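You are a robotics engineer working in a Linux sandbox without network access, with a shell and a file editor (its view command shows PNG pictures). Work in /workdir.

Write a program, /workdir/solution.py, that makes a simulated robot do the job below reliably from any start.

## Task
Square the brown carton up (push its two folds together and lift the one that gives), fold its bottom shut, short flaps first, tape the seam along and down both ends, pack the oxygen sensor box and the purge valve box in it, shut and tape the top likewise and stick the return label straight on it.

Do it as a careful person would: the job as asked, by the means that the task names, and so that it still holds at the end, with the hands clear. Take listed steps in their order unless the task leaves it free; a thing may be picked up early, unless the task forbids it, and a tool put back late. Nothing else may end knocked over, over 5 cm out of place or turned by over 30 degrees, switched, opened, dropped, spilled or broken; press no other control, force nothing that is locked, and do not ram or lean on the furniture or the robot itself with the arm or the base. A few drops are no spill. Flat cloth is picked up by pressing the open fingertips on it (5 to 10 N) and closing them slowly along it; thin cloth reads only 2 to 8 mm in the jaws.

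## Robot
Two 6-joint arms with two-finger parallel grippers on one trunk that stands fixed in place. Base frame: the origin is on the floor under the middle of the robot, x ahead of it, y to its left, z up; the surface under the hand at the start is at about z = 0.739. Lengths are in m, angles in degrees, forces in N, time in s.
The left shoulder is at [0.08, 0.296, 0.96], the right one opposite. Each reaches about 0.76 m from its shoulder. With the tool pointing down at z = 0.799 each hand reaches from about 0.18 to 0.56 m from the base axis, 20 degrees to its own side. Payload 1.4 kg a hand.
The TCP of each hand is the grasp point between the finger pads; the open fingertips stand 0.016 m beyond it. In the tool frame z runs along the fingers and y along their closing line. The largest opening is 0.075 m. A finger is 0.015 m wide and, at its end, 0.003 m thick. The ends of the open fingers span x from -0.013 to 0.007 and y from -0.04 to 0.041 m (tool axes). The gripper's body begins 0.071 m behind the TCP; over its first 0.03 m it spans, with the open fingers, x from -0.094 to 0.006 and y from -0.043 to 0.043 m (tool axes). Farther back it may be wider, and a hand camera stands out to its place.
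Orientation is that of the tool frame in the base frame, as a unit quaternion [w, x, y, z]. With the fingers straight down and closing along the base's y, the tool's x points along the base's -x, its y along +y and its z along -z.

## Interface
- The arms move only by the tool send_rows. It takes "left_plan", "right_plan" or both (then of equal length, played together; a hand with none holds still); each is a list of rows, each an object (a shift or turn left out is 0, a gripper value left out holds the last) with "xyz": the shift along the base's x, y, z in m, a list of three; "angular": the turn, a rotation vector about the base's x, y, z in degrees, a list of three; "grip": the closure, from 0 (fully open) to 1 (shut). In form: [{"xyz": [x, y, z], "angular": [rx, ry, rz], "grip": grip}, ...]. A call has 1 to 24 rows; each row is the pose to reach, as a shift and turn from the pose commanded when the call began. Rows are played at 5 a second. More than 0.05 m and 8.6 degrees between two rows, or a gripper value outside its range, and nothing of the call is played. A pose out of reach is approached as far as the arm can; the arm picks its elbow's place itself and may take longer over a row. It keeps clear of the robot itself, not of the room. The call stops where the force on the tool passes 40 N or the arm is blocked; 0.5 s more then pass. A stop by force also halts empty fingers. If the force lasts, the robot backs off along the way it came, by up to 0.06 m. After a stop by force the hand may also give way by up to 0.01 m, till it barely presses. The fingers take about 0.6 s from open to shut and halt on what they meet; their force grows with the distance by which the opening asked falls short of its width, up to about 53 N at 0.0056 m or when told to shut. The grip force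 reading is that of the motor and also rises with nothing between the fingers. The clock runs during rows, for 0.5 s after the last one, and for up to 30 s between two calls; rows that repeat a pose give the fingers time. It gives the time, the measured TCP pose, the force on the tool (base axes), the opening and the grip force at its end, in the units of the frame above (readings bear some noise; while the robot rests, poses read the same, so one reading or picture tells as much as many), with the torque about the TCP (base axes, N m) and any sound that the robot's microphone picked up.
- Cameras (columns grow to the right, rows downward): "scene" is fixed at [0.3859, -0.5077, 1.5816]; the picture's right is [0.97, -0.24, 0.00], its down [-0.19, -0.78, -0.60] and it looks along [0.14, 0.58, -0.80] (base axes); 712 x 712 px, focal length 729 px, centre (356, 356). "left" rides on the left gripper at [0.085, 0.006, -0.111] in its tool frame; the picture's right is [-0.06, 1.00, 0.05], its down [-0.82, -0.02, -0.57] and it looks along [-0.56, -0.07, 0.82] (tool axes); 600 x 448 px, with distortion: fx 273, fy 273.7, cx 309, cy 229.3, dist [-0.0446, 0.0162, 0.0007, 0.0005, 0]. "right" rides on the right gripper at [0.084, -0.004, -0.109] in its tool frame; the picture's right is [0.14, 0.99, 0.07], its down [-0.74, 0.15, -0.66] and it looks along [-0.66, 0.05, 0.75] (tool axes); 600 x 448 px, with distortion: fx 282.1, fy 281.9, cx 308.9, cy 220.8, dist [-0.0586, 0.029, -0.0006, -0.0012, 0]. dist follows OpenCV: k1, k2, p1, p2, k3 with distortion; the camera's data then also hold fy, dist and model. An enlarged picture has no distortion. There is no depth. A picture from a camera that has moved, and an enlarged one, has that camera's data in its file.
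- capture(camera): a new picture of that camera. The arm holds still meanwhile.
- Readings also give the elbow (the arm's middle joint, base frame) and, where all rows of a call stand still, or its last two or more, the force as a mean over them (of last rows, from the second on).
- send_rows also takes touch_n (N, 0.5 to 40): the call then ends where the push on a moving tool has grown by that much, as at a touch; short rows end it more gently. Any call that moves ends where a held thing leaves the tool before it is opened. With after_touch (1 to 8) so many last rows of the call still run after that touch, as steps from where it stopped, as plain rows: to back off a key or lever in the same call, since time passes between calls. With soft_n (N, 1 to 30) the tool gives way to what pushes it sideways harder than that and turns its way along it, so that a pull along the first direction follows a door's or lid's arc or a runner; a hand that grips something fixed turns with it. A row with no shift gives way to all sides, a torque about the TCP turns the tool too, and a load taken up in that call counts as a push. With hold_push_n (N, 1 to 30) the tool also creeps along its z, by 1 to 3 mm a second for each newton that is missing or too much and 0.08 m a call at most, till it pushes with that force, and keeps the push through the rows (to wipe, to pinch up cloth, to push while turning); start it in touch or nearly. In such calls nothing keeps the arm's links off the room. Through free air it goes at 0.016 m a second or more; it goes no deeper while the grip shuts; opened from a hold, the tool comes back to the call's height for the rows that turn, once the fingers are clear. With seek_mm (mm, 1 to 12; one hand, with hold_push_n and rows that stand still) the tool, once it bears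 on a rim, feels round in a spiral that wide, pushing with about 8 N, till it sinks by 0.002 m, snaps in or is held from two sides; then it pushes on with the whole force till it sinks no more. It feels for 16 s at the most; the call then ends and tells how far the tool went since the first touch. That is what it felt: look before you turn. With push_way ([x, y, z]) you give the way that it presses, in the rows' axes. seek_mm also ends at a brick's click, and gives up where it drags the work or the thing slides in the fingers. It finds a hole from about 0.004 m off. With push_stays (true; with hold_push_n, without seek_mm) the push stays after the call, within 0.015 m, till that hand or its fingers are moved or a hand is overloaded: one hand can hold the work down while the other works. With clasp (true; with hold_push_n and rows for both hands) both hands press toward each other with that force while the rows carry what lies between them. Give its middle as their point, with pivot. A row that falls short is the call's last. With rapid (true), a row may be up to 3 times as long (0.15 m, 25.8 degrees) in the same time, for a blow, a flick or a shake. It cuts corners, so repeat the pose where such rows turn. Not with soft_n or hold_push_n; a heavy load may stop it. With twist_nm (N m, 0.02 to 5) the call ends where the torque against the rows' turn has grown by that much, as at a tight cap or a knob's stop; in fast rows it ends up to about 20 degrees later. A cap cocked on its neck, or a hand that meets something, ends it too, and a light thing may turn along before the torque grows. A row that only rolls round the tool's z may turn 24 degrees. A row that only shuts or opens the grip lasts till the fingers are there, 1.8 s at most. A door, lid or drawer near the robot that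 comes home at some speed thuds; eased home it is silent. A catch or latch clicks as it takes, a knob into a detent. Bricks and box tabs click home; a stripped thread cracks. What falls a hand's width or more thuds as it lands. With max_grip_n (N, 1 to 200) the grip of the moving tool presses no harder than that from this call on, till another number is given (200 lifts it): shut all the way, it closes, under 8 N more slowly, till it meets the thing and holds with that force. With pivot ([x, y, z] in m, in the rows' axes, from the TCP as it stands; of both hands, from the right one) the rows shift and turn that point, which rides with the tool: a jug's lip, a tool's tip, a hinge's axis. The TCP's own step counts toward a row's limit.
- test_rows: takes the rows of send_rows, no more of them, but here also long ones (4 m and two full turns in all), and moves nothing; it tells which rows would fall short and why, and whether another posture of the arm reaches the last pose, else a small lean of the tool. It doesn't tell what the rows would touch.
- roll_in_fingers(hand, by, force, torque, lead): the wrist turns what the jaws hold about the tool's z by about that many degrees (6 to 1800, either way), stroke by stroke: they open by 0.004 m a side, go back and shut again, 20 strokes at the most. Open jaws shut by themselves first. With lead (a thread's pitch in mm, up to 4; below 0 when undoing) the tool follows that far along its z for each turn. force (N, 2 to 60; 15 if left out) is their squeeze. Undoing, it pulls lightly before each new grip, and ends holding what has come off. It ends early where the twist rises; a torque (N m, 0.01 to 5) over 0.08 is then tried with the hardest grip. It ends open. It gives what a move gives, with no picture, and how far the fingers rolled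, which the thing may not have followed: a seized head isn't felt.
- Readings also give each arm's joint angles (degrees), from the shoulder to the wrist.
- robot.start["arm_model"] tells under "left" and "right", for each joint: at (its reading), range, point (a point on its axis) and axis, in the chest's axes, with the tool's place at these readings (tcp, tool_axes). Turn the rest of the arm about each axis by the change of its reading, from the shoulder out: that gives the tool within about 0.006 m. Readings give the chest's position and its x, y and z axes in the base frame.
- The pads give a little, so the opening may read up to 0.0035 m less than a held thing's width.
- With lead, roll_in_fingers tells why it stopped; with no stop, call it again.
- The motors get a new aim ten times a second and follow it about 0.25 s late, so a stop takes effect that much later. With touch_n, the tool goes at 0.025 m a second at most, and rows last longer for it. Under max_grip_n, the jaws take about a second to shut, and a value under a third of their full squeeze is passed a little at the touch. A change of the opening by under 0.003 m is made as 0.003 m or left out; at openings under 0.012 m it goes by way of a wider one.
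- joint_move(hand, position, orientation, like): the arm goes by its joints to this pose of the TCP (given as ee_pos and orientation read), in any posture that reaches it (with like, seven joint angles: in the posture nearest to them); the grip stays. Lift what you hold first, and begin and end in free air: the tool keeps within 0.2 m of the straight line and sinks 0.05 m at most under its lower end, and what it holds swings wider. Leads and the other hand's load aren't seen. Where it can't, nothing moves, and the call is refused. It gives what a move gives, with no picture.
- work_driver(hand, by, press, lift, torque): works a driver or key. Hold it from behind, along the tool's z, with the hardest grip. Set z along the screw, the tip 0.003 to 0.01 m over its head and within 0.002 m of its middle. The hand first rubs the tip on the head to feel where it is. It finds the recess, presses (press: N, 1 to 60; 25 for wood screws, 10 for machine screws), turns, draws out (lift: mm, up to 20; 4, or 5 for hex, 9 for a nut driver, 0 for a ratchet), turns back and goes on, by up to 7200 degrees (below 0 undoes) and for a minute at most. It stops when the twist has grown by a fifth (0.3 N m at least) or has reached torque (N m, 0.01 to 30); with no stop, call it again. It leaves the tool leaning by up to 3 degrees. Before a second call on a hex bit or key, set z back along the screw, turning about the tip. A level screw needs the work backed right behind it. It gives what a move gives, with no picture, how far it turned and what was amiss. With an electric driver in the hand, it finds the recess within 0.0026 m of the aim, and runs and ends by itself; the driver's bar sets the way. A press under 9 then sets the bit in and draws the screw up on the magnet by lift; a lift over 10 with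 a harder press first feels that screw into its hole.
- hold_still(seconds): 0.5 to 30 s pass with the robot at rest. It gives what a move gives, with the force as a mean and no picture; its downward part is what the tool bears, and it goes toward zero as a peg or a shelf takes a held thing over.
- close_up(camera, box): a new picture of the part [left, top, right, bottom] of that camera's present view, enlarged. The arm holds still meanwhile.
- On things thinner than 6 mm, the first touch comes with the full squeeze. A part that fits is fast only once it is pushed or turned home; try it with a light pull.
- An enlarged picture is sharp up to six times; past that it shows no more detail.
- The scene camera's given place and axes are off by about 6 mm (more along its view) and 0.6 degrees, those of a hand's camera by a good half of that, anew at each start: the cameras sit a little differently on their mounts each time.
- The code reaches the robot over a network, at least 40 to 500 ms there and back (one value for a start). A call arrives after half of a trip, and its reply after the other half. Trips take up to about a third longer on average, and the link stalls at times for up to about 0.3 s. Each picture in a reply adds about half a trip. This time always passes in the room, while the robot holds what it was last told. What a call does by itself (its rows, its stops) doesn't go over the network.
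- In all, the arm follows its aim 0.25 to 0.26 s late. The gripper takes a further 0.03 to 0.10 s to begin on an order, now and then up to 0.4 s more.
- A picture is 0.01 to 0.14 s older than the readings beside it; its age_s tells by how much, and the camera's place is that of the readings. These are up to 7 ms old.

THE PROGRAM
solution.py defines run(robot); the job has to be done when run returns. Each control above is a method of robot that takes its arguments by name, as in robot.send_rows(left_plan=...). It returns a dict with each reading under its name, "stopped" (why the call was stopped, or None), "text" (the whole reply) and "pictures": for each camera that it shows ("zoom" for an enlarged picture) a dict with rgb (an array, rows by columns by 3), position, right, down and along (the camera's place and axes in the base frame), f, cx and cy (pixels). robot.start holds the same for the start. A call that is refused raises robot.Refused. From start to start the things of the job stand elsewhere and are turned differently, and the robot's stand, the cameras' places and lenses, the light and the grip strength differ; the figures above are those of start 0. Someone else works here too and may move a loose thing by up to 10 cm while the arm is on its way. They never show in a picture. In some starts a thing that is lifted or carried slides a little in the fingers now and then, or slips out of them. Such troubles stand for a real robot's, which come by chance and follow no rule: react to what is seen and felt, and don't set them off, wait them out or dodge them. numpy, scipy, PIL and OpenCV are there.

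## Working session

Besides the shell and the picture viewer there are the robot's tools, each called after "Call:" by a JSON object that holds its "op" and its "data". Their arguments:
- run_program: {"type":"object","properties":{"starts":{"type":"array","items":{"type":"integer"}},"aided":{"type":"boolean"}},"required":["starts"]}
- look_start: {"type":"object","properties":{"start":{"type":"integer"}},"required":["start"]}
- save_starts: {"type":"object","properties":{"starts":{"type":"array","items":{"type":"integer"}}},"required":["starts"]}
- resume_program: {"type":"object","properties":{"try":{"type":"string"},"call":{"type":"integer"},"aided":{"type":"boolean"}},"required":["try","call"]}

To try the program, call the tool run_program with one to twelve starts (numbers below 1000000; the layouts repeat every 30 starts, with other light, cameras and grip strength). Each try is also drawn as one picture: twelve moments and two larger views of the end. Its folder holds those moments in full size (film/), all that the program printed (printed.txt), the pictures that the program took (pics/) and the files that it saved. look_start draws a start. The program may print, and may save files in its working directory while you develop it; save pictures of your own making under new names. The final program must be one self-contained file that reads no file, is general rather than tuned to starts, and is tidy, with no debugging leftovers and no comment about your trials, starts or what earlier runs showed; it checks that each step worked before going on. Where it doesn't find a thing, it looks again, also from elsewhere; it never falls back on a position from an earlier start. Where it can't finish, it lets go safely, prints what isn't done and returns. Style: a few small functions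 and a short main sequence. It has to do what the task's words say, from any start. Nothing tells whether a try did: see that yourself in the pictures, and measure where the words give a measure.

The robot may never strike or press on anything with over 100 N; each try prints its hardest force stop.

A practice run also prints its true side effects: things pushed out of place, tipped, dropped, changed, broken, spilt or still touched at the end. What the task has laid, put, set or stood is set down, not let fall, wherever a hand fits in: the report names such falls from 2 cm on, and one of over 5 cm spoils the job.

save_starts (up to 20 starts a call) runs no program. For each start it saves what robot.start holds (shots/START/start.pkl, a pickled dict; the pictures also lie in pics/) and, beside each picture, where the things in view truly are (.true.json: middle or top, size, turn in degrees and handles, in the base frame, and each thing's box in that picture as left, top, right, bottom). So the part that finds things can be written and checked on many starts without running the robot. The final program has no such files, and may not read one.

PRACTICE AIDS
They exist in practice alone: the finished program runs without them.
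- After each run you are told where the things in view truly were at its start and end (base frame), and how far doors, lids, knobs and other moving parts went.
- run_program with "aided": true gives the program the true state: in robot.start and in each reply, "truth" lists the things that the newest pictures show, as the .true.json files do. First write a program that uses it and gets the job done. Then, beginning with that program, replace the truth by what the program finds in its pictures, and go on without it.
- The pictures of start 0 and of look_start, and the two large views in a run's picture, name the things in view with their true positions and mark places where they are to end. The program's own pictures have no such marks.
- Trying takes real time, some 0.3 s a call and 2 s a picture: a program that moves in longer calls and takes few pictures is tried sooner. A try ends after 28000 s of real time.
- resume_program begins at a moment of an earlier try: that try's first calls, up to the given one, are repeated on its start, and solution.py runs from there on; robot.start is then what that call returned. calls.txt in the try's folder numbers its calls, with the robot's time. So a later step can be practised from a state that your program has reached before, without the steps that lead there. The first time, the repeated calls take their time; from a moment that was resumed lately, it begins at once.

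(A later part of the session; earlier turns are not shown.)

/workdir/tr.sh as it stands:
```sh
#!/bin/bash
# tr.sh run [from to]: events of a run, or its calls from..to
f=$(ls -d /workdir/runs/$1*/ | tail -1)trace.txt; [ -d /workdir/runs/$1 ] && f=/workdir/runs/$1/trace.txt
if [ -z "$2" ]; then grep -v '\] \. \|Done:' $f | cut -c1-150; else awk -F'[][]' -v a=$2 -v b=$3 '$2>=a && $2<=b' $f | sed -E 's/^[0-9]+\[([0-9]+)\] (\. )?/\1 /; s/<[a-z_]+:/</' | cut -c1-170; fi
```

View /workdir/tmp/s.png

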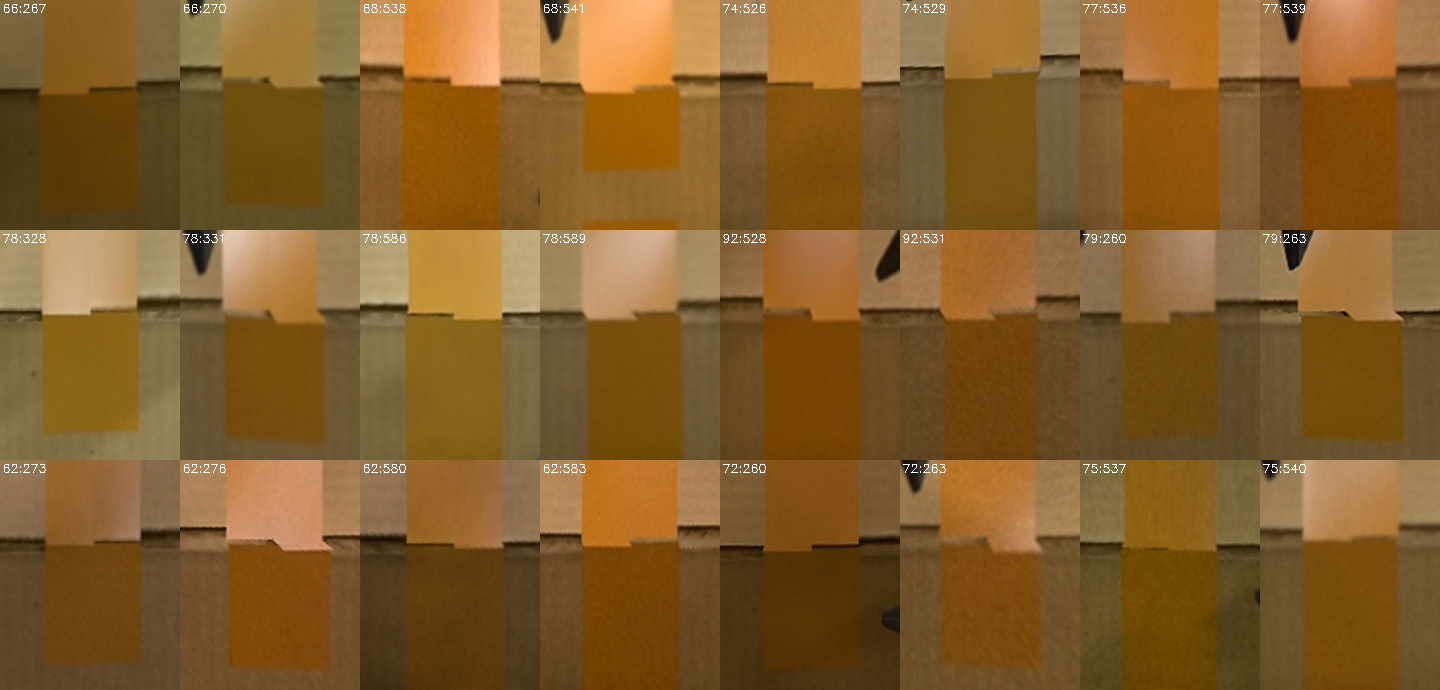

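```bash
cd /workdir && cat src/h0_open.py; grep -h "Trouble" runs/14[79]_*/trace.txt runs/13[78]_*/trace.txt | sed -E 's/\[[0-9]+\]//' | sort | uniq -c
```

```text
# ---------------------------------------------------- squaring the carton up

LOWER_FINGER, FINGER_CORNER = FINGER_END - 0.025 * Y, FINGER_END + 0.007 * X


def slide_carton(bench, goal):
    """Presses the carton flat with a fingertip of either hand and slides it."""
    arms, carton, paths, beside, down = bench.arms, bench.carton, {}, None, dict(left=-5 * Z, right=-5 * Z)
    stages = [carton.opened(angle) for angle in np.arange(carton.opening, 10, -20)]
    stages += [Carton(blend(carton.opened(2).frame, goal, share)) for share in np.linspace(0, 1, 4)]
    for hand, side in zip(HANDS, (LEFT, BACK)):
        walls = np.array([stage.wall(side) for stage in stages])
        points = apply(walls @ inv(walls[-1]) @ goal, (-0.13 * SIDE[hand], -0.01, 0.003))
        scenes = [(bench.blocks(stage), beside) for stage in stages]
        paths[hand] = plan_stroke(hand, points, scenes, lambda T, k: 1 + T[:, 2, 2], 25)
        beside = bench.balls(hand, *paths[hand])
    for hand in HANDS:
        bench.go(hand, shifted(paths[hand][0], 0.03 * Z), 1)
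    arms.move(0.05, **{hand: paths[hand][0] for hand in HANDS})
    arms.press(**down)
    arms.move(0.06, 20, push=down, **paths)
    ends = {hand: path[-1] for hand, path in paths.items()}
    for _ in range(2):
        lags = {hand: (apply(T, FINGER_END) - arms[hand].tip()) * (1, 1, 0) for hand, T in ends.items()}
        arms.move(0.06, push=down, **{hand: shifted(arms[hand].goal, lag) for hand, lag in lags.items()})
    arms.move(0.06, **ends)
    bench.carton = stages[-1].opened(min(carton.opening, 25))
    arms.move(**{hand: shifted(T, (0.034 + SHORT * sind(bench.carton.opening)) * Z) for hand, T in ends.items()})
    bench.see_carton()


def on_ledge(front, across, height, lean=30):
    """The shut left hand with the corner of its fingers there."""
    axes = rot(X, lean) @ rot(Y, -26) @ rot(Z, 6) @ aim(-Z, -X)
    return front @ pose((0.03, across, height), axes) @ pose(-FINGER_CORNER)


def at_fold(front, along, height, lean=45, turn=15):
    """The open right hand with the end of its lower finger there."""
    return front @ pose((along, -0.112, height), rot(Z, turn) @ rot(Y, lean) @ aim(-Z, -Y)) @ pose(-LOWER_FINGER)


def under_fold(front, angle):
    radius = SHORT - angle / 5000
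    return at_fold(front, 0.115 + radius * cosd(angle), radius * sind(angle) - 0.004)


def on_wall(front, angle):
    along, _, height = vec(0.117, 0, BOARD) + rot(Y, -angle) @ (0.158, 0, -BOARD)
    return at_fold(front, along, height, np.interp(angle, (45, 90), (45, 55)), np.interp(angle, (90, 135), (15, 25)))


def opening_risk(bench, front):
    """0 where the hands have room to square the carton up, and the left one has the table under it."""
    poses = dict(left=[on_ledge(front, -0.152, 0, 16), on_ledge(front, -0.135, 0)],
                 right=[at_fold(front, 0.305, 0.03), *(on_wall(front, angle) for angle in (0, 20, 45))])
    return np.maximum(0, 3 - bench.inside(apply(front, (0.03, -0.14, 0))) / 0.012) ** 2 \
        + sum(risk(hand, bench.arms[hand].as_read(T), [], margin=0.01) for hand in HANDS for T in poses[hand])


def hold_ledge(bench):
    """Presses the left fingertip on the strip by which the lower flap juts out; gives the table's felt height."""
    arms, front = bench.arms, bench.carton.front()
    bench.go("left", on_ledge(front, -0.152, 0.03, 16), 1)
    arms.move(0.05, left=on_ledge(front, -0.152, -0.004, 16))
    arms.press(left=-5 * Z)
    front[2, 3] = arms["left"].tip()[2]
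    arms.move(left=[on_ledge(front, -0.15, height, 16) for height in (0.02, 0.02, 0.0085)])
    arms.move(0.03, left=on_ledge(front, -0.124, 0.0085, 16))
    arms.move(0.005, 15, push=dict(left=front[:3, :3] @ (0, 1, -8)), left=on_ledge(front, -0.124, 0.005, 16))
    arms.move(0.005, 15, push=dict(left=front[:3, :3] @ (0, 2, -12)), left=on_ledge(front, -0.124, 0.005))
    arms.press(left=front[:3, :3] @ (0, 2, -18))
    return front[2, 3]


def raise_walls(bench):
    """Holds the lower layer down by the ledge of its flap, pushes the right fold at the left one and lifts it, and
    holds it well past upright until the creases have set, so that the carton springs back to square."""
    arms, front, first = bench.arms, bench.carton.front(), bench.carton.opening
    arms["left"].carry(end=FINGER_CORNER)
    arms["right"].carry(end=LOWER_FINGER)
    table = hold_ledge(bench)
    bench.go("right", at_fold(front, 0.305, 0.03), 1 / 3)
    arms.move(0.04, push=dict(right=-1.5 * Z), right=at_fold(front, 0.303, 0.002))
    arms.move(0.03, push=dict(right=-1.5 * Z - 3.5 * front[:3, 0]), right=at_fold(front, 0.285, 0.002))
    for angles in ((5,), (10, 20, 30, 45)):
        if abs(arms["left"].tip()[2] - table - 0.003) > 0.002:
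            raise Failed("the finger is not on the flap")
        push = dict(right=-3 * front[:3, 0] * (first < 10))
        arms.move(0.04, push=push, right=[under_fold(front, angle) for angle in angles])
    arms.move(0.12, right=[on_wall(front, angle) for angle in range(50, 141, 6)])
    arms.robot.hold_still(seconds=9)
    arms.move(0.12, right=[on_wall(front, angle) for angle in range(135, 40, -10)])
    for arm in arms.values():
        arm.carry()
    bench.carton = bench.carton.opened(90)
    arms.move(left=on_ledge(front, -0.126, 0.006))
    arms.move(0.08, grips=dict(right=1), left=on_ledge(front, -0.145, 0.04), right=arms["right"].goal)


def square_up(bench):
    bench.see_carton()
    for slack in (0.012, 0.015, 0.02) if bench.carton.opening < 10 else (0.025, 0.025):
        if not close_to(bench.carton.opened(2).frame, bench.spots.flat, slack, 300 * slack):
            slide_carton(bench, bench.spots.flat)
    raise_walls(bench)
    bench.see_carton(*(bench.carton.opened(angle) for angle in (2, 25, 55)))
    if bench.carton.opening < 82:
        raise Failed("the carton did not stay open")
      2 0 ! Trouble: stopped in row 3 (left hand): the held thing left the tool
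      1 10 ! Trouble: stopped in row 6 (right hand): the held thing left the tool
      1 10 ! Trouble: stopped in row 7 (right hand): the held thing left the tool
      1 10 ! Trouble: the hand does not hold both long flaps down
      1 12 ! Trouble: stopped in row 3 (right hand): the held thing left the tool
      3 2 ! Trouble: out of reach
      1 2 ! Trouble: stopped in row 17 (right hand): the arm was blocked (arm near the robot's body)
      1 2 ! Trouble: stopped in row 17 (right hand): the held thing left the tool
      1 2 ! Trouble: the carton did not stay open
      2 2 ! Trouble: the finger is not on the flap
      1 5 ! Trouble: out of reach
      2 5 ! Trouble: the hand does not hold both long flaps down
      2 5 ! Trouble: the seam is not taped from end to end
      5 6 ! Trouble: the carton is not to be seen
      2 7 ! Trouble: out of reach
      1 7 ! Trouble: stopped in row 3 (left hand): the held thing left the tool
      1 7 ! Trouble: stopped in row 7 (left hand): the held thing left the tool
      1 8 ! Trouble: stopped in row 14 (left hand): the held thing left the tool
```

```bash
cd /workdir && ./tr.sh 149_start91 68 88 | sed -E 's/off [-0-9 ]+, [-0-9 ]+op/op/'; echo; ./tr.sh 149_start78 60 74 | sed -E 's/off [-0-9 ]+, [-0-9 ]+op/op/'; echo;  ./tr.sh 149_start78 96 104 | sed -E 's/off [-0-9 ]+, [-0-9 ]+op/op/'
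```

```text
68 slide_carton:27<107 op 2 fl 0 0 0 0 | 5 7 -1 F -2 5 4 ; 22 -1 1 F 5 1 4 
69 slide_carton:27<107 op 2 fl 0 0 0 0 | 3 6 -1 F -2 3 5 ; 23 -4 2 F 4 -1 4 
70 slide_carton:28<107 op 2 fl 0 0 0 0 | 1 0 -1 F 0 -1 -2 ; -1 1 2 F -3 0 1 
71 slide_carton:30<107 op 2 fl 0 0 0 0 | 1 1 -2 F 0 0 -1 ; 2 0 1 F 2 -2 -1 
72 go:148<174 op 2 fl 0 0 0 0 | 3 0 -2 F -2 2 -2 ; 2 0 1 F 0 -1 0 
73 go:148<174 op 2 fl 0 0 0 0 | 0 1 4 F -3 3 -2 ; 2 0 1 F 1 0 -1 
74 go:148<174 op 2 fl 0 0 0 0 | 0 1 4 F -1 1 -2 ; 0 0 0 F 1 -2 -1 
76 seen 0.97 op 2 fl 0 0 0 0 / 2 fl 0 0 0 0
77 go:148<66 op 2 fl 0 0 0 0 | 0 0 0 F 1 0 2 ; 0 0 0 F 0 0 -1 
78 hold_ledge:67<84 op 2 fl 0 0 0 0 | -1 2 0 F -1 4 4 ; 0 0 0 F 1 0 -1 
79 hold_ledge:68<84 op 2 fl 0 0 0 0 | -2 2 1 F 1 -1 8 ; 0 0 0 F 0 0 -1 
80 hold_ledge:70<84 op 2 fl 0 0 0 0 | -1 4 -3 F -1 2 0 ; 0 0 0 F -1 -1 -2 
81 hold_ledge:71<84 op 2 fl 0 0 0 0 | -2 -1 3 F -2 4 1 ; 0 0 0 F -1 -1 -2 
82 hold_ledge:72<84 op 2 fl 0 0 0 0 | -3 -1 6 F -1 2 12 ; 0 0 0 F 0 -1 -2 
83 hold_ledge:73<84 op 2 fl 0 0 0 0 | -1 -1 6 F -2 1 15 ; 0 0 0 F 1 0 -1 
84 hold_ledge:74<84 op 2 fl 0 0 0 0 | -4 -1 4 F -4 1 21 ; 0 0 0 F 0 0 -1 
85 go:148<85 op 2 fl 0 0 0 0 | -4 -1 5 F -3 3 21 ; -2 2 1 F 1 -2 0 
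86 raise_walls:86<108 op 2 fl 0 0 0 0 | -4 -1 5 F -2 2 19 ; 1 -2 -3 F 0 -3 5 
87 raise_walls:87<108 op 2 fl 0 0 0 0 | -3 -1 5 F -3 1 19 ; -2 1 -1 F -1 -5 -1 
87 ! Trouble: the finger is not on the flap
88 let_go:35 op 2 fl 0 0 0 0 | 2 0 2 F 0 0 -1 ; -1 0 -1 F 0 0 0 

60 go:148<85 op 2 fl 0 0 0 0 | -3 3 -3 F -2 1 18 ; -1 2 0 F -1 2 0 
61 raise_walls:86<108 op 2 fl 0 0 0 0 | -3 3 -3 F -2 0 19 ; 0 -2 -4 F -1 -1 1 
62 raise_walls:87<108 op 2 fl 0 0 0 0 | -3 4 -3 F -1 1 18 ; 0 3 1 F 0 -5 0 
63 raise_walls:92<108 op 3 fl 0 0 0 0 | -3 4 -3 F -3 1 19 ; 0 2 -1 F -1 -4 -2 
64 raise_walls:92<108 op 41 fl 2 1 0 0 | -3 4 -3 F -1 0 18 ; -6 -7 -1 F -3 -7 2 
65 raise_walls:93<108 op 134 fl 0 2 -2 0 | -3 4 -3 F -2 0 18 ; 8 3 11 F 1 -2 4 
66 raise_walls:94<108 op 134 fl 0 2 -2 0 | -3 4 -3 F -2 -1 18 ; 8 3 11 F 1 -2 2 
67 raise_walls:95<108 op 44 fl 0 -2 -1 0 | -3 4 -3 F -1 0 18 ; -2 2 1 F 0 1 2 
68 raise_walls:99<108 op 44 fl 0 -3 -1 0 | -3 6 -7 F 0 1 0 ; -1 2 1 F 0 0 2 
69 raise_walls:100<108 op 52 fl 1 -1 1 0 | -1 -1 0 F 2 -2 -1 ; -2 2 -2 F 0 0 1 
70 go:148<174 op 52 fl 1 -1 1 0 | -2 0 5 F 1 -5 3 ; -2 2 -2 F 0 -1 1 
71 go:148<174 op 52 fl 1 -1 1 0 | -2 0 5 F 1 -3 2 ; 0 0 0 F -1 -1 0 
73 seen 0.91 op 52 fl 1 -1 1 0 / 52 fl 0 0 0 0
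73 ! Trouble: the carton did not stay open
74 let_go:35 op 52 fl 1 -1 1 0 | -1 0 2 F 1 -4 0 ; 0 0 2 F 1 -3 1 

96 hold_ledge:71<84 op 54 fl 1 -1 1 0 | -2 1 1 F -2 4 1 ; 0 -1 0 F -1 2 -1 
97 hold_ledge:72<84 op 54 fl 1 -1 1 0 | -4 5 -5 F -4 4 7 ; 0 0 0 F 0 1 0 
98 hold_ledge:73<84 op 54 fl 1 -1 1 0 | -1 6 -4 F -1 -2 11 ; 0 0 0 F 0 2 0 
99 hold_ledge:74<84 op 54 fl 1 -1 1 0 | -3 7 -5 F -2 1 19 ; 0 -1 0 F 0 1 0 
100 go:148<85 op 54 fl 1 -1 1 0 | -3 7 -5 F -2 0 19 ; 9 -4 10 F 0 0 2 
101 go:148<85 op 54 fl 1 -1 1 0 | -3 7 -5 F -2 -1 17 ; -1 1 0 F 0 0 1 
102 raise_walls:86<108 op 54 fl 1 -1 1 0 | -3 7 -5 F -1 0 17 ; 0 -1 -4 F 0 -2 -1 
103 raise_walls:87<108 op 54 fl 1 -1 1 0 | -3 7 -5 F -3 -1 18 ; 3 10 2 F 1 0 -1 
103 ! Trouble: the finger is not on the flap
104 let_go:35 op 54 fl 1 -1 1 0 | 0 -1 1 F 0 0 -1 ; -2 2 0 F 0 -1 0 
```

```bash
cd /workdir && for r in runs/149_* runs/147_*; do echo -n "$r: "; grep -A9 "raise_walls:92" $r/trace.txt | grep -E "raise_walls:(9[3-9]|100)|seen" | sed -E 's/.* op ([0-9]+) fl.*\/.*/S\1 |/; s/.* op ([0-9]+) fl.*/\1/' | tr '\n' ' '; echo; done; sed -n 62,72p runs/149_start78/calls.txt | cut -c1-150; grep -n hold_still -B2 -A2 runs/149_start79/calls.txt | head -5 | cut -c1-150
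```

```text
runs/149_start66: 135 135 92 92 92 S92 | 
runs/149_start68: 135 135 92 92 92 S92 | 
runs/149_start74: 135 135 92 92 92 S92 | 
runs/149_start77: 135 135 92 92 92 S92 | 
runs/149_start78: 134 134 44 44 52 S52 | 135 135 92 92 92 S92 | 
runs/149_start79: 135 135 92 92 92 S92 | 
runs/149_start90: 135 135 92 92 92 S92 | 
runs/149_start91: 135 135 92 92 92 S92 | 
runs/149_start92: 135 135 92 92 92 S92 | 
runs/147_start62: S92 | 
runs/147_start66: 
runs/147_start67: S92 | 
runs/147_start68: S92 | 
runs/147_start72: S92 | 
runs/147_start75: S92 | 
runs/147_start76: S92 | 
runs/147_start78: S92 | 
runs/147_start79: S92 | 
62 118.0 s send_rows
63 119.0 s send_rows
64 122.9 s send_rows
65 126.8 s send_rows
66 136.5 s hold_still
67 141.0 s send_rows
68 142.5 s send_rows
69 143.8 s send_rows
70 147.8 s send_rows
71 152.8 s send_rows
72 153.0 s capture
79-79 156.8 s send_rows
80-80 160.6 s send_rows
81:81 170.2 s hold_still
82-82 174.7 s send_rows
83-83 176.1 s send_rows
```

Call:
{"op": "run_program", "data": {"starts": [93,94,95,96,97,98,99,100,101], "aided": true}}

```text
start 93: the program ran to its end; ended at 1352 s after 576 calls; force stops 0; side effects: none; picture: runs/150_start93/film.png
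truly, at the start (base frame, m): brown carton middle [0.403, -0.101, 0.739], turned -103.0 degrees; oxygen sensor box middle [0.353, 0.163, 0.755], turned -123.0 degrees; brown carton inside top [0.359, -0.091, 0.826], turned -103.0 degrees; purge valve box middle [0.474, 0.072, 0.758], turned -15.0 degrees; return label middle [0.609, -0.046, 0.812], turned -111.0 degrees; brown carton back wall middle [0.365, -0.266, 0.749], turned to 178.0 degrees (shut 90.0, open 0.0); brown carton back bottom flap middle [0.274, -0.246, 0.749], turned to 0.0 degrees (shut 90.0, open 0.0); brown carton front bottom flap middle [0.311, -0.08, 0.739], turned to 0.0 degrees (shut 90.0, open 0.0); brown carton right wall middle [0.357, -0.301, 0.742], turned to 2.0 degrees (shut 90.0, open 0.0); brown carton left wall middle [0.41, -0.066, 0.746], turned to 2.0 degrees (shut 90.0, open 0.0); brown carton right bottom flap middle [0.27, -0.281, 0.742], turned to -0.0 degrees (shut 90.0, open 0.0); brown carton left bottom flap middle [0.323, -0.046, 0.746], turned to 0.0 degrees (shut 90.0, open 0.0); brown carton back top flap middle [0.457, -0.287, 0.749], turned to 0.0 degrees (shut 90.0, open 0.0); brown carton front top flap middle [0.494, -0.121, 0.739], turned to 0.0 degrees (shut 90.0, open 0.0); brown carton right top flap middle [0.445, -0.32, 0.742], turned to -0.0 degrees (shut 90.0, open 0.0); brown carton left top flap middle [0.498, -0.086, 0.746], turned to 0.0 degrees (shut 90.0, open 0.0)
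truly, at the end (base frame, m): brown carton middle [0.478, -0.034, 0.79], turned -56.0 degrees; return label middle [0.446, -0.061, 0.842], turned -144.0 degrees; brown carton right top flap middle [0.451, -0.151, 0.833], turned to 95.1 degrees (shut 90.0, open 0.0); brown carton back top flap middle [0.373, -0.112, 0.84], turned to 90.3 degrees (shut 90.0, open 0.0); brown carton back wall middle [0.337, -0.137, 0.79], turned to 91.7 degrees (shut 90.0, open 0.0); brown carton right wall middle [0.476, -0.186, 0.79], turned to 88.3 degrees (shut 90.0, open 0.0); red tape gun middle [0.36, -0.66, 0.766], turned -11.0 degrees; brown carton front top flap middle [0.442, -0.059, 0.84], turned to 90.5 degrees (shut 90.0, open 0.0); brown carton left top flap middle [0.364, -0.02, 0.831], turned to 97.2 degrees (shut 90.0, open 0.0)
truly, parts that move: brown carton back wall turns from 90 (shut) to 0 (open) degrees: 178 at the start, 45 to 178 on the way, 91.7 at the end; brown carton back bottom flap turns from 90 (shut) to 0 (open) degrees: 0 at the start, -4.1 to 90.5 on the way, 90 at the end; brown carton front bottom flap turns from 90 (shut) to 0 (open) degrees: 0 at the start, -3.1 to 90.5 on the way, 90 at the end; brown carton right wall turns from 90 (shut) to 0 (open) degrees: 2 at the start, 2 to 135 on the way, 88.3 at the end; brown carton left wall turns from 90 (shut) to 0 (open) degrees: 2 at the start, 2 to 135 on the way, 88.3 at the end; brown carton right bottom flap turns from 90 (shut) to 0 (open) degrees: -0 at the start, -0.1 to 157.7 on the way, 90.3 at the end; brown carton left bottom flap turns from 90 (shut) to 0 (open) degrees: 0 at the start, -0.2 to 162.2 on the way, 92.7 at the end; brown carton back top flap turns from 90 (shut) to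 0 (open) degrees: 0 at the start, -50.9 to 90.4 on the way, 90.3 at the end
calls 576 1648 s real

start 94: the program ran to its end; ended at 1582 s after 604 calls; force stops 0; side effects: none; picture: runs/150_start94/film.png
truly, at the start (base frame, m): brown carton middle [0.398, -0.053, 0.734], turned -48.0 degrees; oxygen sensor box middle [0.331, 0.153, 0.75], turned -99.0 degrees; brown carton inside top [0.364, -0.083, 0.821], turned -48.0 degrees; purge valve box middle [0.447, 0.256, 0.753], turned 146.0 degrees; return label middle [0.569, 0.211, 0.807], turned -92.0 degrees; brown carton left bottom flap middle [0.307, -0.087, 0.741], turned to 0.0 degrees (shut 90.0, open 0.0); brown carton front bottom flap middle [0.327, -0.116, 0.734], turned to 0.0 degrees (shut 90.0, open 0.0); brown carton left wall middle [0.374, -0.027, 0.741], turned to 2.0 degrees (shut 90.0, open 0.0); brown carton back bottom flap middle [0.44, -0.243, 0.744], turned to 0.0 degrees (shut 90.0, open 0.0); brown carton left top flap middle [0.442, 0.033, 0.741], turned to 0.0 degrees (shut 90.0, open 0.0); brown carton front top flap middle [0.468, 0.009, 0.734], turned to 0.0 degrees (shut 90.0, open 0.0); brown carton back wall middle [0.51, -0.181, 0.744], turned to 178.0 degrees (shut 90.0, open 0.0); brown carton right bottom flap middle [0.466, -0.267, 0.737], turned to -0.0 degrees (shut 90.0, open 0.0); brown carton back top flap middle [0.581, -0.118, 0.744], turned to 0.0 degrees (shut 90.0, open 0.0)
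truly, at the end (base frame, m): brown carton middle [0.471, -0.04, 0.784], turned -56.0 degrees; return label middle [0.436, -0.067, 0.837], turned -147.0 degrees; brown carton right top flap middle [0.443, -0.157, 0.827], turned to 95.0 degrees (shut 90.0, open 0.0); brown carton back top flap middle [0.366, -0.117, 0.835], turned to 90.3 degrees (shut 90.0, open 0.0); brown carton back wall middle [0.33, -0.14, 0.785], turned to 91.7 degrees (shut 90.0, open 0.0); brown carton right wall middle [0.468, -0.192, 0.785], turned to 88.3 degrees (shut 90.0, open 0.0); red tape gun middle [0.549, -0.453, 0.761], turned 13.0 degrees; brown carton front top flap middle [0.435, -0.064, 0.835], turned to 90.5 degrees (shut 90.0, open 0.0); brown carton left top flap middle [0.358, -0.024, 0.826], turned to 97.2 degrees (shut 90.0, open 0.0); label feeder middle [0.595, 0.21, 0.77], turned -92.0 degrees
truly, parts that move: brown carton left bottom flap turns from 90 (shut) to 0 (open) degrees: 0 at the start, -0.6 to 162.7 on the way, 93.8 at the end; brown carton front bottom flap turns from 90 (shut) to 0 (open) degrees: 0 at the start, -1 to 90.5 on the way, 90 at the end; brown carton left wall turns from 90 (shut) to 0 (open) degrees: 2 at the start, 2 to 135 on the way, 88.3 at the end; brown carton back bottom flap turns from 90 (shut) to 0 (open) degrees: 0 at the start, -4.3 to 90.4 on the way, 90 at the end; brown carton left top flap turns from 90 (shut) to 0 (open) degrees: 0 at the start, -0.1 to 160.9 on the way, 97.2 at the end; brown carton front top flap turns from 90 (shut) to 0 (open) degrees: 0 at the start, -50.7 to 90.5 on the way, 90.5 at the end; brown carton back wall turns from 90 (shut) to 0 (open) degrees: 178 at the start, 45 to 178 on the way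, 91.7 at the end; brown carton right bottom flap turns from 90 (shut) to 0 (open) degrees: -0 at the start, -0 to 156.2 on the way, 90.1 at the end
calls 604 1828 s real

start 95: the program ran to its end; ended at 1307 s after 578 calls; force stops 0; side effects: none; picture: runs/150_start95/film.png
truly, at the start (base frame, m): brown carton middle [0.525, -0.103, 0.734], turned -85.0 degrees; oxygen sensor box middle [0.386, 0.105, 0.75], turned 95.0 degrees; brown carton inside top [0.481, -0.106, 0.821], turned -85.0 degrees; purge valve box middle [0.492, 0.252, 0.753], turned 134.0 degrees; return label middle [0.642, 0.203, 0.807], turned -101.0 degrees; brown carton front bottom flap middle [0.432, -0.111, 0.734], turned to 0.0 degrees (shut 90.0, open 0.0); brown carton left bottom flap middle [0.433, -0.075, 0.741], turned to 0.0 degrees (shut 90.0, open 0.0); brown carton back bottom flap middle [0.447, -0.28, 0.744], turned to 0.0 degrees (shut 90.0, open 0.0); brown carton left wall middle [0.522, -0.068, 0.741], turned to 2.0 degrees (shut 90.0, open 0.0); brown carton back wall middle [0.54, -0.272, 0.744], turned to 178.0 degrees (shut 90.0, open 0.0); brown carton left top flap middle [0.612, -0.06, 0.741], turned to 0.0 degrees (shut 90.0, open 0.0); brown carton front top flap middle [0.619, -0.094, 0.734], turned to 0.0 degrees (shut 90.0, open 0.0); brown carton back top flap middle [0.634, -0.263, 0.744], turned to 0.0 degrees (shut 90.0, open 0.0); label feeder middle [0.668, 0.198, 0.77], turned -101.0 degrees; red tape gun middle [0.487, -0.536, 0.761], turned 49.0 degrees
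truly, at the end (base frame, m): brown carton middle [0.486, -0.03, 0.785], turned -55.0 degrees; return label middle [0.453, -0.057, 0.838], turned -145.0 degrees; brown carton right top flap middle [0.46, -0.146, 0.829], turned to 93.6 degrees (shut 90.0, open 0.0); brown carton back top flap middle [0.381, -0.107, 0.835], turned to 90.3 degrees (shut 90.0, open 0.0); red tape gun middle [0.482, -0.541, 0.761], turned 49.0 degrees; brown carton back wall middle [0.345, -0.132, 0.785], turned to 91.3 degrees (shut 90.0, open 0.0); brown carton right wall middle [0.485, -0.181, 0.785], turned to 88.7 degrees (shut 90.0, open 0.0); brown carton front top flap middle [0.451, -0.055, 0.835], turned to 90.5 degrees (shut 90.0, open 0.0); brown carton left top flap middle [0.371, -0.015, 0.826], turned to 97.8 degrees (shut 90.0, open 0.0)
truly, parts that move: brown carton front bottom flap turns from 90 (shut) to 0 (open) degrees: 0 at the start, -3 to 90.5 on the way, 90 at the end; brown carton left bottom flap turns from 90 (shut) to 0 (open) degrees: 0 at the start, 0 to 160.9 on the way, 91.7 at the end; brown carton back bottom flap turns from 90 (shut) to 0 (open) degrees: 0 at the start, -4.6 to 90.4 on the way, 90 at the end; brown carton left wall turns from 90 (shut) to 0 (open) degrees: 2 at the start, 2 to 135 on the way, 88.7 at the end; brown carton back wall turns from 90 (shut) to 0 (open) degrees: 178 at the start, 45 to 178 on the way, 91.3 at the end; brown carton left top flap turns from 90 (shut) to 0 (open) degrees: 0 at the start, 0 to 163.4 on the way, 97.8 at the end; brown carton front top flap turns from 90 (shut) to 0 (open) degrees: 0 at the start, -50.8 to 90.6 on the way, 90.5 at the end; brown carton back top flap turns from 90 (shut) to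 0 (open) degrees: 0 at the start, -50.5 to 90.5 on the way, 90.3 at the end
calls 578 1593 s real

start 96: the program ran to its end; ended at 1505 s after 585 calls; force stops 0; side effects: none; picture: runs/150_start96/film.png
truly, at the start (base frame, m): brown carton middle [0.445, -0.18, 0.737], turned -89.0 degrees; oxygen sensor box middle [0.47, 0.035, 0.752], turned 164.0 degrees; brown carton inside top [0.401, -0.181, 0.823], turned -89.0 degrees; purge valve box middle [0.451, 0.14, 0.755], turned 26.0 degrees; return label middle [0.641, 0.036, 0.81], turned -82.0 degrees; brown carton front bottom flap middle [0.352, -0.182, 0.737], turned to 0.0 degrees (shut 90.0, open 0.0); brown carton left bottom flap middle [0.355, -0.147, 0.744], turned to 0.0 degrees (shut 90.0, open 0.0); brown carton back bottom flap middle [0.356, -0.352, 0.746], turned to 0.0 degrees (shut 90.0, open 0.0); brown carton left wall middle [0.444, -0.145, 0.744], turned to 2.0 degrees (shut 90.0, open 0.0); brown carton right bottom flap middle [0.361, -0.387, 0.74], turned to -0.0 degrees (shut 90.0, open 0.0); brown carton back wall middle [0.45, -0.35, 0.746], turned to 178.0 degrees (shut 90.0, open 0.0); brown carton right wall middle [0.451, -0.385, 0.74], turned to 2.0 degrees (shut 90.0, open 0.0); brown carton left top flap middle [0.534, -0.143, 0.744], turned to 0.0 degrees (shut 90.0, open 0.0); brown carton front top flap middle [0.539, -0.178, 0.737], turned to 0.0 degrees (shut 90.0, open 0.0); brown carton back top flap middle [0.543, -0.347, 0.746], turned to 0.0 degrees (shut 90.0, open 0.0); brown carton right top flap middle [0.54, -0.383, 0.74], turned to -0.0 degrees (shut 90.0, open 0.0)
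truly, at the end (base frame, m): brown carton middle [0.481, -0.039, 0.787], turned -57.0 degrees; return label middle [0.447, -0.068, 0.84], turned -146.0 degrees; brown carton right top flap middle [0.452, -0.155, 0.831], turned to 94.6 degrees (shut 90.0, open 0.0); brown carton back top flap middle [0.375, -0.114, 0.838], turned to 90.3 degrees (shut 90.0, open 0.0); brown carton back wall middle [0.339, -0.138, 0.787], turned to 91.8 degrees (shut 90.0, open 0.0); brown carton right wall middle [0.477, -0.19, 0.787], turned to 88.2 degrees (shut 90.0, open 0.0); red tape gun middle [0.477, -0.591, 0.764], turned -43.0 degrees; brown carton front top flap middle [0.445, -0.062, 0.838], turned to 90.4 degrees (shut 90.0, open 0.0); brown carton left top flap middle [0.368, -0.022, 0.83], turned to 95.3 degrees (shut 90.0, open 0.0)
truly, parts that move: brown carton front bottom flap turns from 90 (shut) to 0 (open) degrees: 0 at the start, -2.3 to 90.5 on the way, 90 at the end; brown carton left bottom flap turns from 90 (shut) to 0 (open) degrees: 0 at the start, 0 to 160.7 on the way, 92.3 at the end; brown carton back bottom flap turns from 90 (shut) to 0 (open) degrees: 0 at the start, -4.5 to 90.5 on the way, 90 at the end; brown carton left wall turns from 90 (shut) to 0 (open) degrees: 2 at the start, 2 to 135 on the way, 88.2 at the end; brown carton right bottom flap turns from 90 (shut) to 0 (open) degrees: -0 at the start, -0 to 158.2 on the way, 91.1 at the end; brown carton back wall turns from 90 (shut) to 0 (open) degrees: 178 at the start, 45 to 178 on the way, 91.8 at the end; brown carton right wall turns from 90 (shut) to 0 (open) degrees: 2 at the start, 2 to 135 on the way, 88.2 at the end; brown carton left top flap turns from 90 (shut) to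 0 (open) degrees: 0 at the start, 0 to 158.2 on the way, 95.3 at the end
calls 585 1776 s real

start 97: the program ran to its end; ended at 1627 s after 608 calls; force stops 0; side effects: none; picture: runs/150_start97/film.png
truly, at the start (base frame, m): brown carton middle [0.489, -0.193, 0.751], turned -66.0 degrees; oxygen sensor box middle [0.453, 0.028, 0.768], turned 77.0 degrees; brown carton inside top [0.448, -0.211, 0.838], turned -66.0 degrees; purge valve box middle [0.466, 0.194, 0.771], turned -139.0 degrees; return label middle [0.629, 0.07, 0.825], turned -112.0 degrees; brown carton left bottom flap middle [0.392, -0.198, 0.758], turned to 0.0 degrees (shut 90.0, open 0.0); brown carton front bottom flap middle [0.403, -0.232, 0.751], turned to 0.0 degrees (shut 90.0, open 0.0); brown carton left wall middle [0.474, -0.161, 0.758], turned to 2.0 degrees (shut 90.0, open 0.0); brown carton left top flap middle [0.556, -0.124, 0.758], turned to 0.0 degrees (shut 90.0, open 0.0); brown carton front top flap middle [0.574, -0.155, 0.751], turned to 0.0 degrees (shut 90.0, open 0.0); brown carton back bottom flap middle [0.473, -0.387, 0.761], turned to 0.0 degrees (shut 90.0, open 0.0); brown carton back wall middle [0.558, -0.348, 0.761], turned to 178.0 degrees (shut 90.0, open 0.0); brown carton right bottom flap middle [0.491, -0.417, 0.754], turned to -0.0 degrees (shut 90.0, open 0.0); label feeder middle [0.653, 0.06, 0.787], turned -112.0 degrees; brown carton right wall middle [0.573, -0.38, 0.754], turned to 2.0 degrees (shut 90.0, open 0.0); brown carton back top flap middle [0.644, -0.31, 0.761], turned to 0.0 degrees (shut 90.0, open 0.0)
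truly, at the end (base frame, m): brown carton middle [0.484, -0.018, 0.802], turned -53.0 degrees; return label middle [0.453, -0.047, 0.854], turned -143.0 degrees; brown carton right top flap middle [0.462, -0.134, 0.844], turned to 96.6 degrees (shut 90.0, open 0.0); brown carton back top flap middle [0.38, -0.097, 0.852], turned to 90.6 degrees (shut 90.0, open 0.0); brown carton back wall middle [0.345, -0.123, 0.802], turned to 90.2 degrees (shut 90.0, open 0.0); brown carton right wall middle [0.488, -0.168, 0.802], turned to 89.8 degrees (shut 90.0, open 0.0); brown carton front top flap middle [0.449, -0.044, 0.852], turned to 90.7 degrees (shut 90.0, open 0.0); brown carton left top flap middle [0.367, -0.007, 0.843], turned to 98.1 degrees (shut 90.0, open 0.0); red tape gun middle [0.594, -0.557, 0.778], turned -15.0 degrees
truly, parts that move: brown carton left bottom flap turns from 90 (shut) to 0 (open) degrees: 0 at the start, -0.1 to 160.9 on the way, 92.6 at the end; brown carton front bottom flap turns from 90 (shut) to 0 (open) degrees: 0 at the start, -2.6 to 90.7 on the way, 90 at the end; brown carton left wall turns from 90 (shut) to 0 (open) degrees: 2 at the start, 2 to 135 on the way, 89.8 at the end; brown carton left top flap turns from 90 (shut) to 0 (open) degrees: 0 at the start, -0.4 to 162.7 on the way, 98.1 at the end; brown carton front top flap turns from 90 (shut) to 0 (open) degrees: 0 at the start, -52.4 to 90.8 on the way, 90.7 at the end; brown carton back bottom flap turns from 90 (shut) to 0 (open) degrees: 0 at the start, -4.6 to 90.7 on the way, 90 at the end; brown carton back wall turns from 90 (shut) to 0 (open) degrees: 178 at the start, 45 to 178 on the way, 90.2 at the end; brown carton right bottom flap turns from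 90 (shut) to 0 (open) degrees: -0 at the start, -0.1 to 155.9 on the way, 89.8 at the end
calls 608 1842 s real

start 98: the program ran to its end; ended at 1535 s after 658 calls; force stops 0; side effects: none; picture: runs/150_start98/film.png
truly, at the start (base frame, m): brown carton middle [0.373, -0.16, 0.745], turned -93.0 degrees; oxygen sensor box middle [0.559, 0.071, 0.762], turned 167.0 degrees; brown carton inside top [0.329, -0.158, 0.831], turned -93.0 degrees; purge valve box middle [0.414, 0.102, 0.765], turned -1.0 degrees; return label middle [0.573, -0.036, 0.818], turned -115.0 degrees; brown carton left bottom flap middle [0.285, -0.12, 0.752], turned to 0.0 degrees (shut 90.0, open 0.0); brown carton front bottom flap middle [0.28, -0.155, 0.745], turned to 0.0 degrees (shut 90.0, open 0.0); brown carton left wall middle [0.375, -0.125, 0.752], turned to 2.0 degrees (shut 90.0, open 0.0); brown carton back bottom flap middle [0.271, -0.325, 0.754], turned to 0.0 degrees (shut 90.0, open 0.0); brown carton back wall middle [0.364, -0.33, 0.754], turned to 178.0 degrees (shut 90.0, open 0.0); brown carton left top flap middle [0.465, -0.13, 0.752], turned to 0.0 degrees (shut 90.0, open 0.0); brown carton front top flap middle [0.467, -0.165, 0.745], turned to 0.0 degrees (shut 90.0, open 0.0); brown carton right bottom flap middle [0.273, -0.36, 0.748], turned to -0.0 degrees (shut 90.0, open 0.0); brown carton right wall middle [0.363, -0.365, 0.748], turned to 2.0 degrees (shut 90.0, open 0.0); brown carton back top flap middle [0.458, -0.335, 0.754], turned to 0.0 degrees (shut 90.0, open 0.0); brown carton right top flap middle [0.452, -0.37, 0.748], turned to -0.0 degrees (shut 90.0, open 0.0)
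truly, at the end (base frame, m): brown carton middle [0.473, -0.057, 0.795], turned -59.0 degrees; return label middle [0.438, -0.085, 0.848], turned -149.0 degrees; brown carton right top flap middle [0.439, -0.172, 0.839], turned to 93.7 degrees (shut 90.0, open 0.0); brown carton back top flap middle [0.364, -0.129, 0.846], turned to 90.3 degrees (shut 90.0, open 0.0); brown carton back wall middle [0.327, -0.151, 0.795], turned to 91.8 degrees (shut 90.0, open 0.0); brown carton right wall middle [0.463, -0.209, 0.795], turned to 88.2 degrees (shut 90.0, open 0.0); red tape gun middle [0.432, -0.649, 0.772], turned 41.0 degrees; brown carton front top flap middle [0.436, -0.08, 0.846], turned to 90.4 degrees (shut 90.0, open 0.0); brown carton left top flap middle [0.36, -0.036, 0.838], turned to 95.7 degrees (shut 90.0, open 0.0)
truly, parts that move: brown carton left bottom flap turns from 90 (shut) to 0 (open) degrees: 0 at the start, -0.6 to 157 on the way, 89.7 at the end; brown carton front bottom flap turns from 90 (shut) to 0 (open) degrees: 0 at the start, -2.9 to 90.4 on the way, 90 at the end; brown carton left wall turns from 90 (shut) to 0 (open) degrees: 2 at the start, 2 to 135 on the way, 88.2 at the end; brown carton back bottom flap turns from 90 (shut) to 0 (open) degrees: 0 at the start, -3.5 to 90.4 on the way, 90 at the end; brown carton back wall turns from 90 (shut) to 0 (open) degrees: 178 at the start, 45 to 178 on the way, 91.8 at the end; brown carton left top flap turns from 90 (shut) to 0 (open) degrees: 0 at the start, -0.1 to 159.7 on the way, 95.7 at the end; brown carton front top flap turns from 90 (shut) to 0 (open) degrees: 0 at the start, -50.5 to 90.5 on the way, 90.4 at the end; brown carton right bottom flap turns from 90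 (shut) to 0 (open) degrees: -0 at the start, -0.1 to 155.5 on the way, 89.7 at the end
2[80] Trouble: the finger is not on the flap
calls 658 1752 s real

start 99: the program ran to its end; ended at 1422 s after 617 calls; force stops 0; side effects: none; picture: runs/150_start99/film.png
truly, at the start (base frame, m): brown carton middle [0.528, -0.239, 0.752], turned -83.0 degrees; oxygen sensor box middle [0.398, -0.013, 0.769], turned -153.0 degrees; brown carton inside top [0.484, -0.245, 0.838], turned -83.0 degrees; purge valve box middle [0.518, 0.046, 0.773], turned 82.0 degrees; return label middle [0.635, 0.063, 0.825], turned -91.0 degrees; brown carton left bottom flap middle [0.434, -0.216, 0.758], turned to 0.0 degrees (shut 90.0, open 0.0); brown carton front bottom flap middle [0.435, -0.252, 0.752], turned to 0.0 degrees (shut 90.0, open 0.0); brown carton left wall middle [0.524, -0.205, 0.758], turned to 2.0 degrees (shut 90.0, open 0.0); brown carton back bottom flap middle [0.457, -0.42, 0.761], turned to 0.0 degrees (shut 90.0, open 0.0); brown carton right bottom flap middle [0.466, -0.454, 0.755], turned to -0.0 degrees (shut 90.0, open 0.0); brown carton back wall middle [0.55, -0.408, 0.761], turned to 178.0 degrees (shut 90.0, open 0.0); brown carton left top flap middle [0.613, -0.193, 0.758], turned to 0.0 degrees (shut 90.0, open 0.0); brown carton front top flap middle [0.621, -0.227, 0.752], turned to 0.0 degrees (shut 90.0, open 0.0); brown carton back top flap middle [0.643, -0.396, 0.761], turned to 0.0 degrees (shut 90.0, open 0.0)
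truly, at the end (base frame, m): brown carton middle [0.477, -0.031, 0.802], turned -55.0 degrees; return label middle [0.443, -0.06, 0.855], turned -145.0 degrees; brown carton right top flap middle [0.451, -0.147, 0.845], turned to 94.7 degrees (shut 90.0, open 0.0); brown carton back top flap middle [0.372, -0.108, 0.853], turned to 90.4 degrees (shut 90.0, open 0.0); brown carton back wall middle [0.336, -0.133, 0.802], turned to 91.1 degrees (shut 90.0, open 0.0); brown carton right wall middle [0.476, -0.182, 0.802], turned to 88.9 degrees (shut 90.0, open 0.0); brown carton front top flap middle [0.441, -0.056, 0.852], turned to 90.5 degrees (shut 90.0, open 0.0); brown carton left top flap middle [0.362, -0.017, 0.845], turned to 95.6 degrees (shut 90.0, open 0.0); red tape gun middle [0.534, -0.613, 0.779], turned 7.0 degrees
truly, parts that move: brown carton left bottom flap turns from 90 (shut) to 0 (open) degrees: 0 at the start, 0 to 161.7 on the way, 92.1 at the end; brown carton front bottom flap turns from 90 (shut) to 0 (open) degrees: 0 at the start, -2.7 to 90.5 on the way, 90 at the end; brown carton left wall turns from 90 (shut) to 0 (open) degrees: 2 at the start, 2 to 135 on the way, 88.9 at the end; brown carton back bottom flap turns from 90 (shut) to 0 (open) degrees: 0 at the start, -4.4 to 90.7 on the way, 90 at the end; brown carton right bottom flap turns from 90 (shut) to 0 (open) degrees: -0 at the start, -0 to 158.3 on the way, 90.6 at the end; brown carton back wall turns from 90 (shut) to 0 (open) degrees: 178 at the start, 45 to 178 on the way, 91.1 at the end; brown carton left top flap turns from 90 (shut) to 0 (open) degrees: 0 at the start, 0 to 157.4 on the way, 95.6 at the end; brown carton front top flap turns from 90 (shut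) to 0 (open) degrees: 0 at the start, -51.2 to 90.6 on the way, 90.5 at the end
calls 617 1695 s real

start 100: the program ran to its end; ended at 1385 s after 603 calls; force stops 0; side effects: none; picture: runs/150_start100/film.png
truly, at the start (base frame, m): brown carton middle [0.459, -0.231, 0.748], turned -85.0 degrees; oxygen sensor box middle [0.446, -0.045, 0.765], turned -180.0 degrees; brown carton inside top [0.415, -0.235, 0.834], turned -85.0 degrees; purge valve box middle [0.488, 0.073, 0.768], turned 153.0 degrees; return label middle [0.615, -0.02, 0.821], turned -111.0 degrees; brown carton left bottom flap middle [0.366, -0.204, 0.754], turned to 0.0 degrees (shut 90.0, open 0.0); brown carton front bottom flap middle [0.366, -0.24, 0.748], turned to 0.0 degrees (shut 90.0, open 0.0); brown carton left wall middle [0.456, -0.196, 0.754], turned to 2.0 degrees (shut 90.0, open 0.0); brown carton back bottom flap middle [0.381, -0.409, 0.757], turned to 0.0 degrees (shut 90.0, open 0.0); brown carton back wall middle [0.474, -0.4, 0.757], turned to 178.0 degrees (shut 90.0, open 0.0); brown carton left top flap middle [0.545, -0.188, 0.754], turned to 0.0 degrees (shut 90.0, open 0.0); brown carton front top flap middle [0.553, -0.223, 0.748], turned to 0.0 degrees (shut 90.0, open 0.0); brown carton back top flap middle [0.568, -0.392, 0.757], turned to 0.0 degrees (shut 90.0, open 0.0)
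truly, at the end (base frame, m): brown carton middle [0.485, -0.032, 0.798], turned -55.0 degrees; return label middle [0.454, -0.056, 0.851], turned -145.0 degrees; brown carton right top flap middle [0.459, -0.148, 0.842], turned to 93.8 degrees (shut 90.0, open 0.0); brown carton back top flap middle [0.38, -0.109, 0.849], turned to 90.3 degrees (shut 90.0, open 0.0); brown carton back wall middle [0.345, -0.134, 0.798], turned to 91.4 degrees (shut 90.0, open 0.0); brown carton right wall middle [0.484, -0.183, 0.798], turned to 88.6 degrees (shut 90.0, open 0.0); red tape gun middle [0.428, -0.628, 0.775], turned 8.0 degrees; brown carton front top flap middle [0.45, -0.057, 0.849], turned to 90.5 degrees (shut 90.0, open 0.0); brown carton left top flap middle [0.371, -0.017, 0.841], turned to 95.2 degrees (shut 90.0, open 0.0); brown carton left wall middle [0.346, 0.017, 0.798], turned to 88.6 degrees (shut 90.0, open 0.0)
truly, parts that move: brown carton left bottom flap turns from 90 (shut) to 0 (open) degrees: 0 at the start, 0 to 158.2 on the way, 90.6 at the end; brown carton front bottom flap turns from 90 (shut) to 0 (open) degrees: 0 at the start, -3.3 to 90.5 on the way, 90 at the end; brown carton left wall turns from 90 (shut) to 0 (open) degrees: 2 at the start, 2 to 135 on the way, 88.6 at the end; brown carton back bottom flap turns from 90 (shut) to 0 (open) degrees: 0 at the start, -4.3 to 90.4 on the way, 90 at the end; brown carton back wall turns from 90 (shut) to 0 (open) degrees: 178 at the start, 45 to 178 on the way, 91.4 at the end; brown carton left top flap turns from 90 (shut) to 0 (open) degrees: 0 at the start, -0.3 to 158.9 on the way, 95.2 at the end; brown carton front top flap turns from 90 (shut) to 0 (open) degrees: 0 at the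 start, -50.1 to 90.5 on the way, 90.5 at the end; brown carton back top flap turns from 90 (shut) to 0 (open) degrees: 0 at the start, -50.5 to 90.4 on the way, 90.3 at the end
calls 603 1675 s real

start 101: the program ran to its end; ended at 1533 s after 588 calls; force stops 0; side effects: none; picture: runs/150_start101/film.png
truly, at the start (base frame, m): brown carton middle [0.537, -0.267, 0.742], turned -120.0 degrees; oxygen sensor box middle [0.442, 0.027, 0.758], turned -111.0 degrees; brown carton inside top [0.499, -0.245, 0.829], turned -120.0 degrees; purge valve box middle [0.577, 0.016, 0.761], turned -10.0 degrees; return label middle [0.705, -0.026, 0.815], turned -104.0 degrees; brown carton front bottom flap middle [0.456, -0.22, 0.742], turned to 0.0 degrees (shut 90.0, open 0.0); brown carton left bottom flap middle [0.477, -0.192, 0.749], turned to 0.0 degrees (shut 90.0, open 0.0); brown carton back bottom flap middle [0.371, -0.367, 0.752], turned to 0.0 degrees (shut 90.0, open 0.0); brown carton right bottom flap middle [0.357, -0.4, 0.745], turned to -0.0 degrees (shut 90.0, open 0.0); brown carton left wall middle [0.555, -0.237, 0.749], turned to 2.0 degrees (shut 90.0, open 0.0); brown carton back wall middle [0.452, -0.414, 0.752], turned to 178.0 degrees (shut 90.0, open 0.0); brown carton right wall middle [0.434, -0.445, 0.745], turned to 2.0 degrees (shut 90.0, open 0.0)
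truly, at the end (base frame, m): brown carton middle [0.517, -0.033, 0.793], turned -53.0 degrees; return label middle [0.484, -0.065, 0.845], turned -143.0 degrees; brown carton back top flap middle [0.417, -0.116, 0.843], turned to 90.2 degrees (shut 90.0, open 0.0); brown carton back wall middle [0.382, -0.142, 0.793], turned to 92.2 degrees (shut 90.0, open 0.0); brown carton right top flap middle [0.496, -0.151, 0.838], turned to 92.6 degrees (shut 90.0, open 0.0); brown carton right wall middle [0.523, -0.185, 0.793], turned to 87.8 degrees (shut 90.0, open 0.0); red tape gun middle [0.457, -0.659, 0.769], turned -56.0 degrees; brown carton front top flap middle [0.483, -0.059, 0.843], turned to 90.4 degrees (shut 90.0, open 0.0); brown carton left top flap middle [0.403, -0.023, 0.834], turned to 97.4 degrees (shut 90.0, open 0.0)
truly, parts that move: brown carton front bottom flap turns from 90 (shut) to 0 (open) degrees: 0 at the start, -2.8 to 90.4 on the way, 90 at the end; brown carton left bottom flap turns from 90 (shut) to 0 (open) degrees: 0 at the start, 0 to 161.7 on the way, 92.9 at the end; brown carton back bottom flap turns from 90 (shut) to 0 (open) degrees: 0 at the start, -3.7 to 90.4 on the way, 90 at the end; brown carton right bottom flap turns from 90 (shut) to 0 (open) degrees: -0 at the start, -0 to 155.7 on the way, 89.8 at the end; brown carton left wall turns from 90 (shut) to 0 (open) degrees: 2 at the start, 2 to 135 on the way, 87.8 at the end; brown carton back wall turns from 90 (shut) to 0 (open) degrees: 178 at the start, 45 to 178 on the way, 92.2 at the end; brown carton right wall turns from 90 (shut) to 0 (open) degrees: 2 at the start, 2 to 135 on the way, 87.8 at the end; brown carton left top flap turns from 90 (shut)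 to 0 (open) degrees: 0 at the start, 0 to 161.7 on the way, 97.4 at the end
calls 588 1783 s real
```

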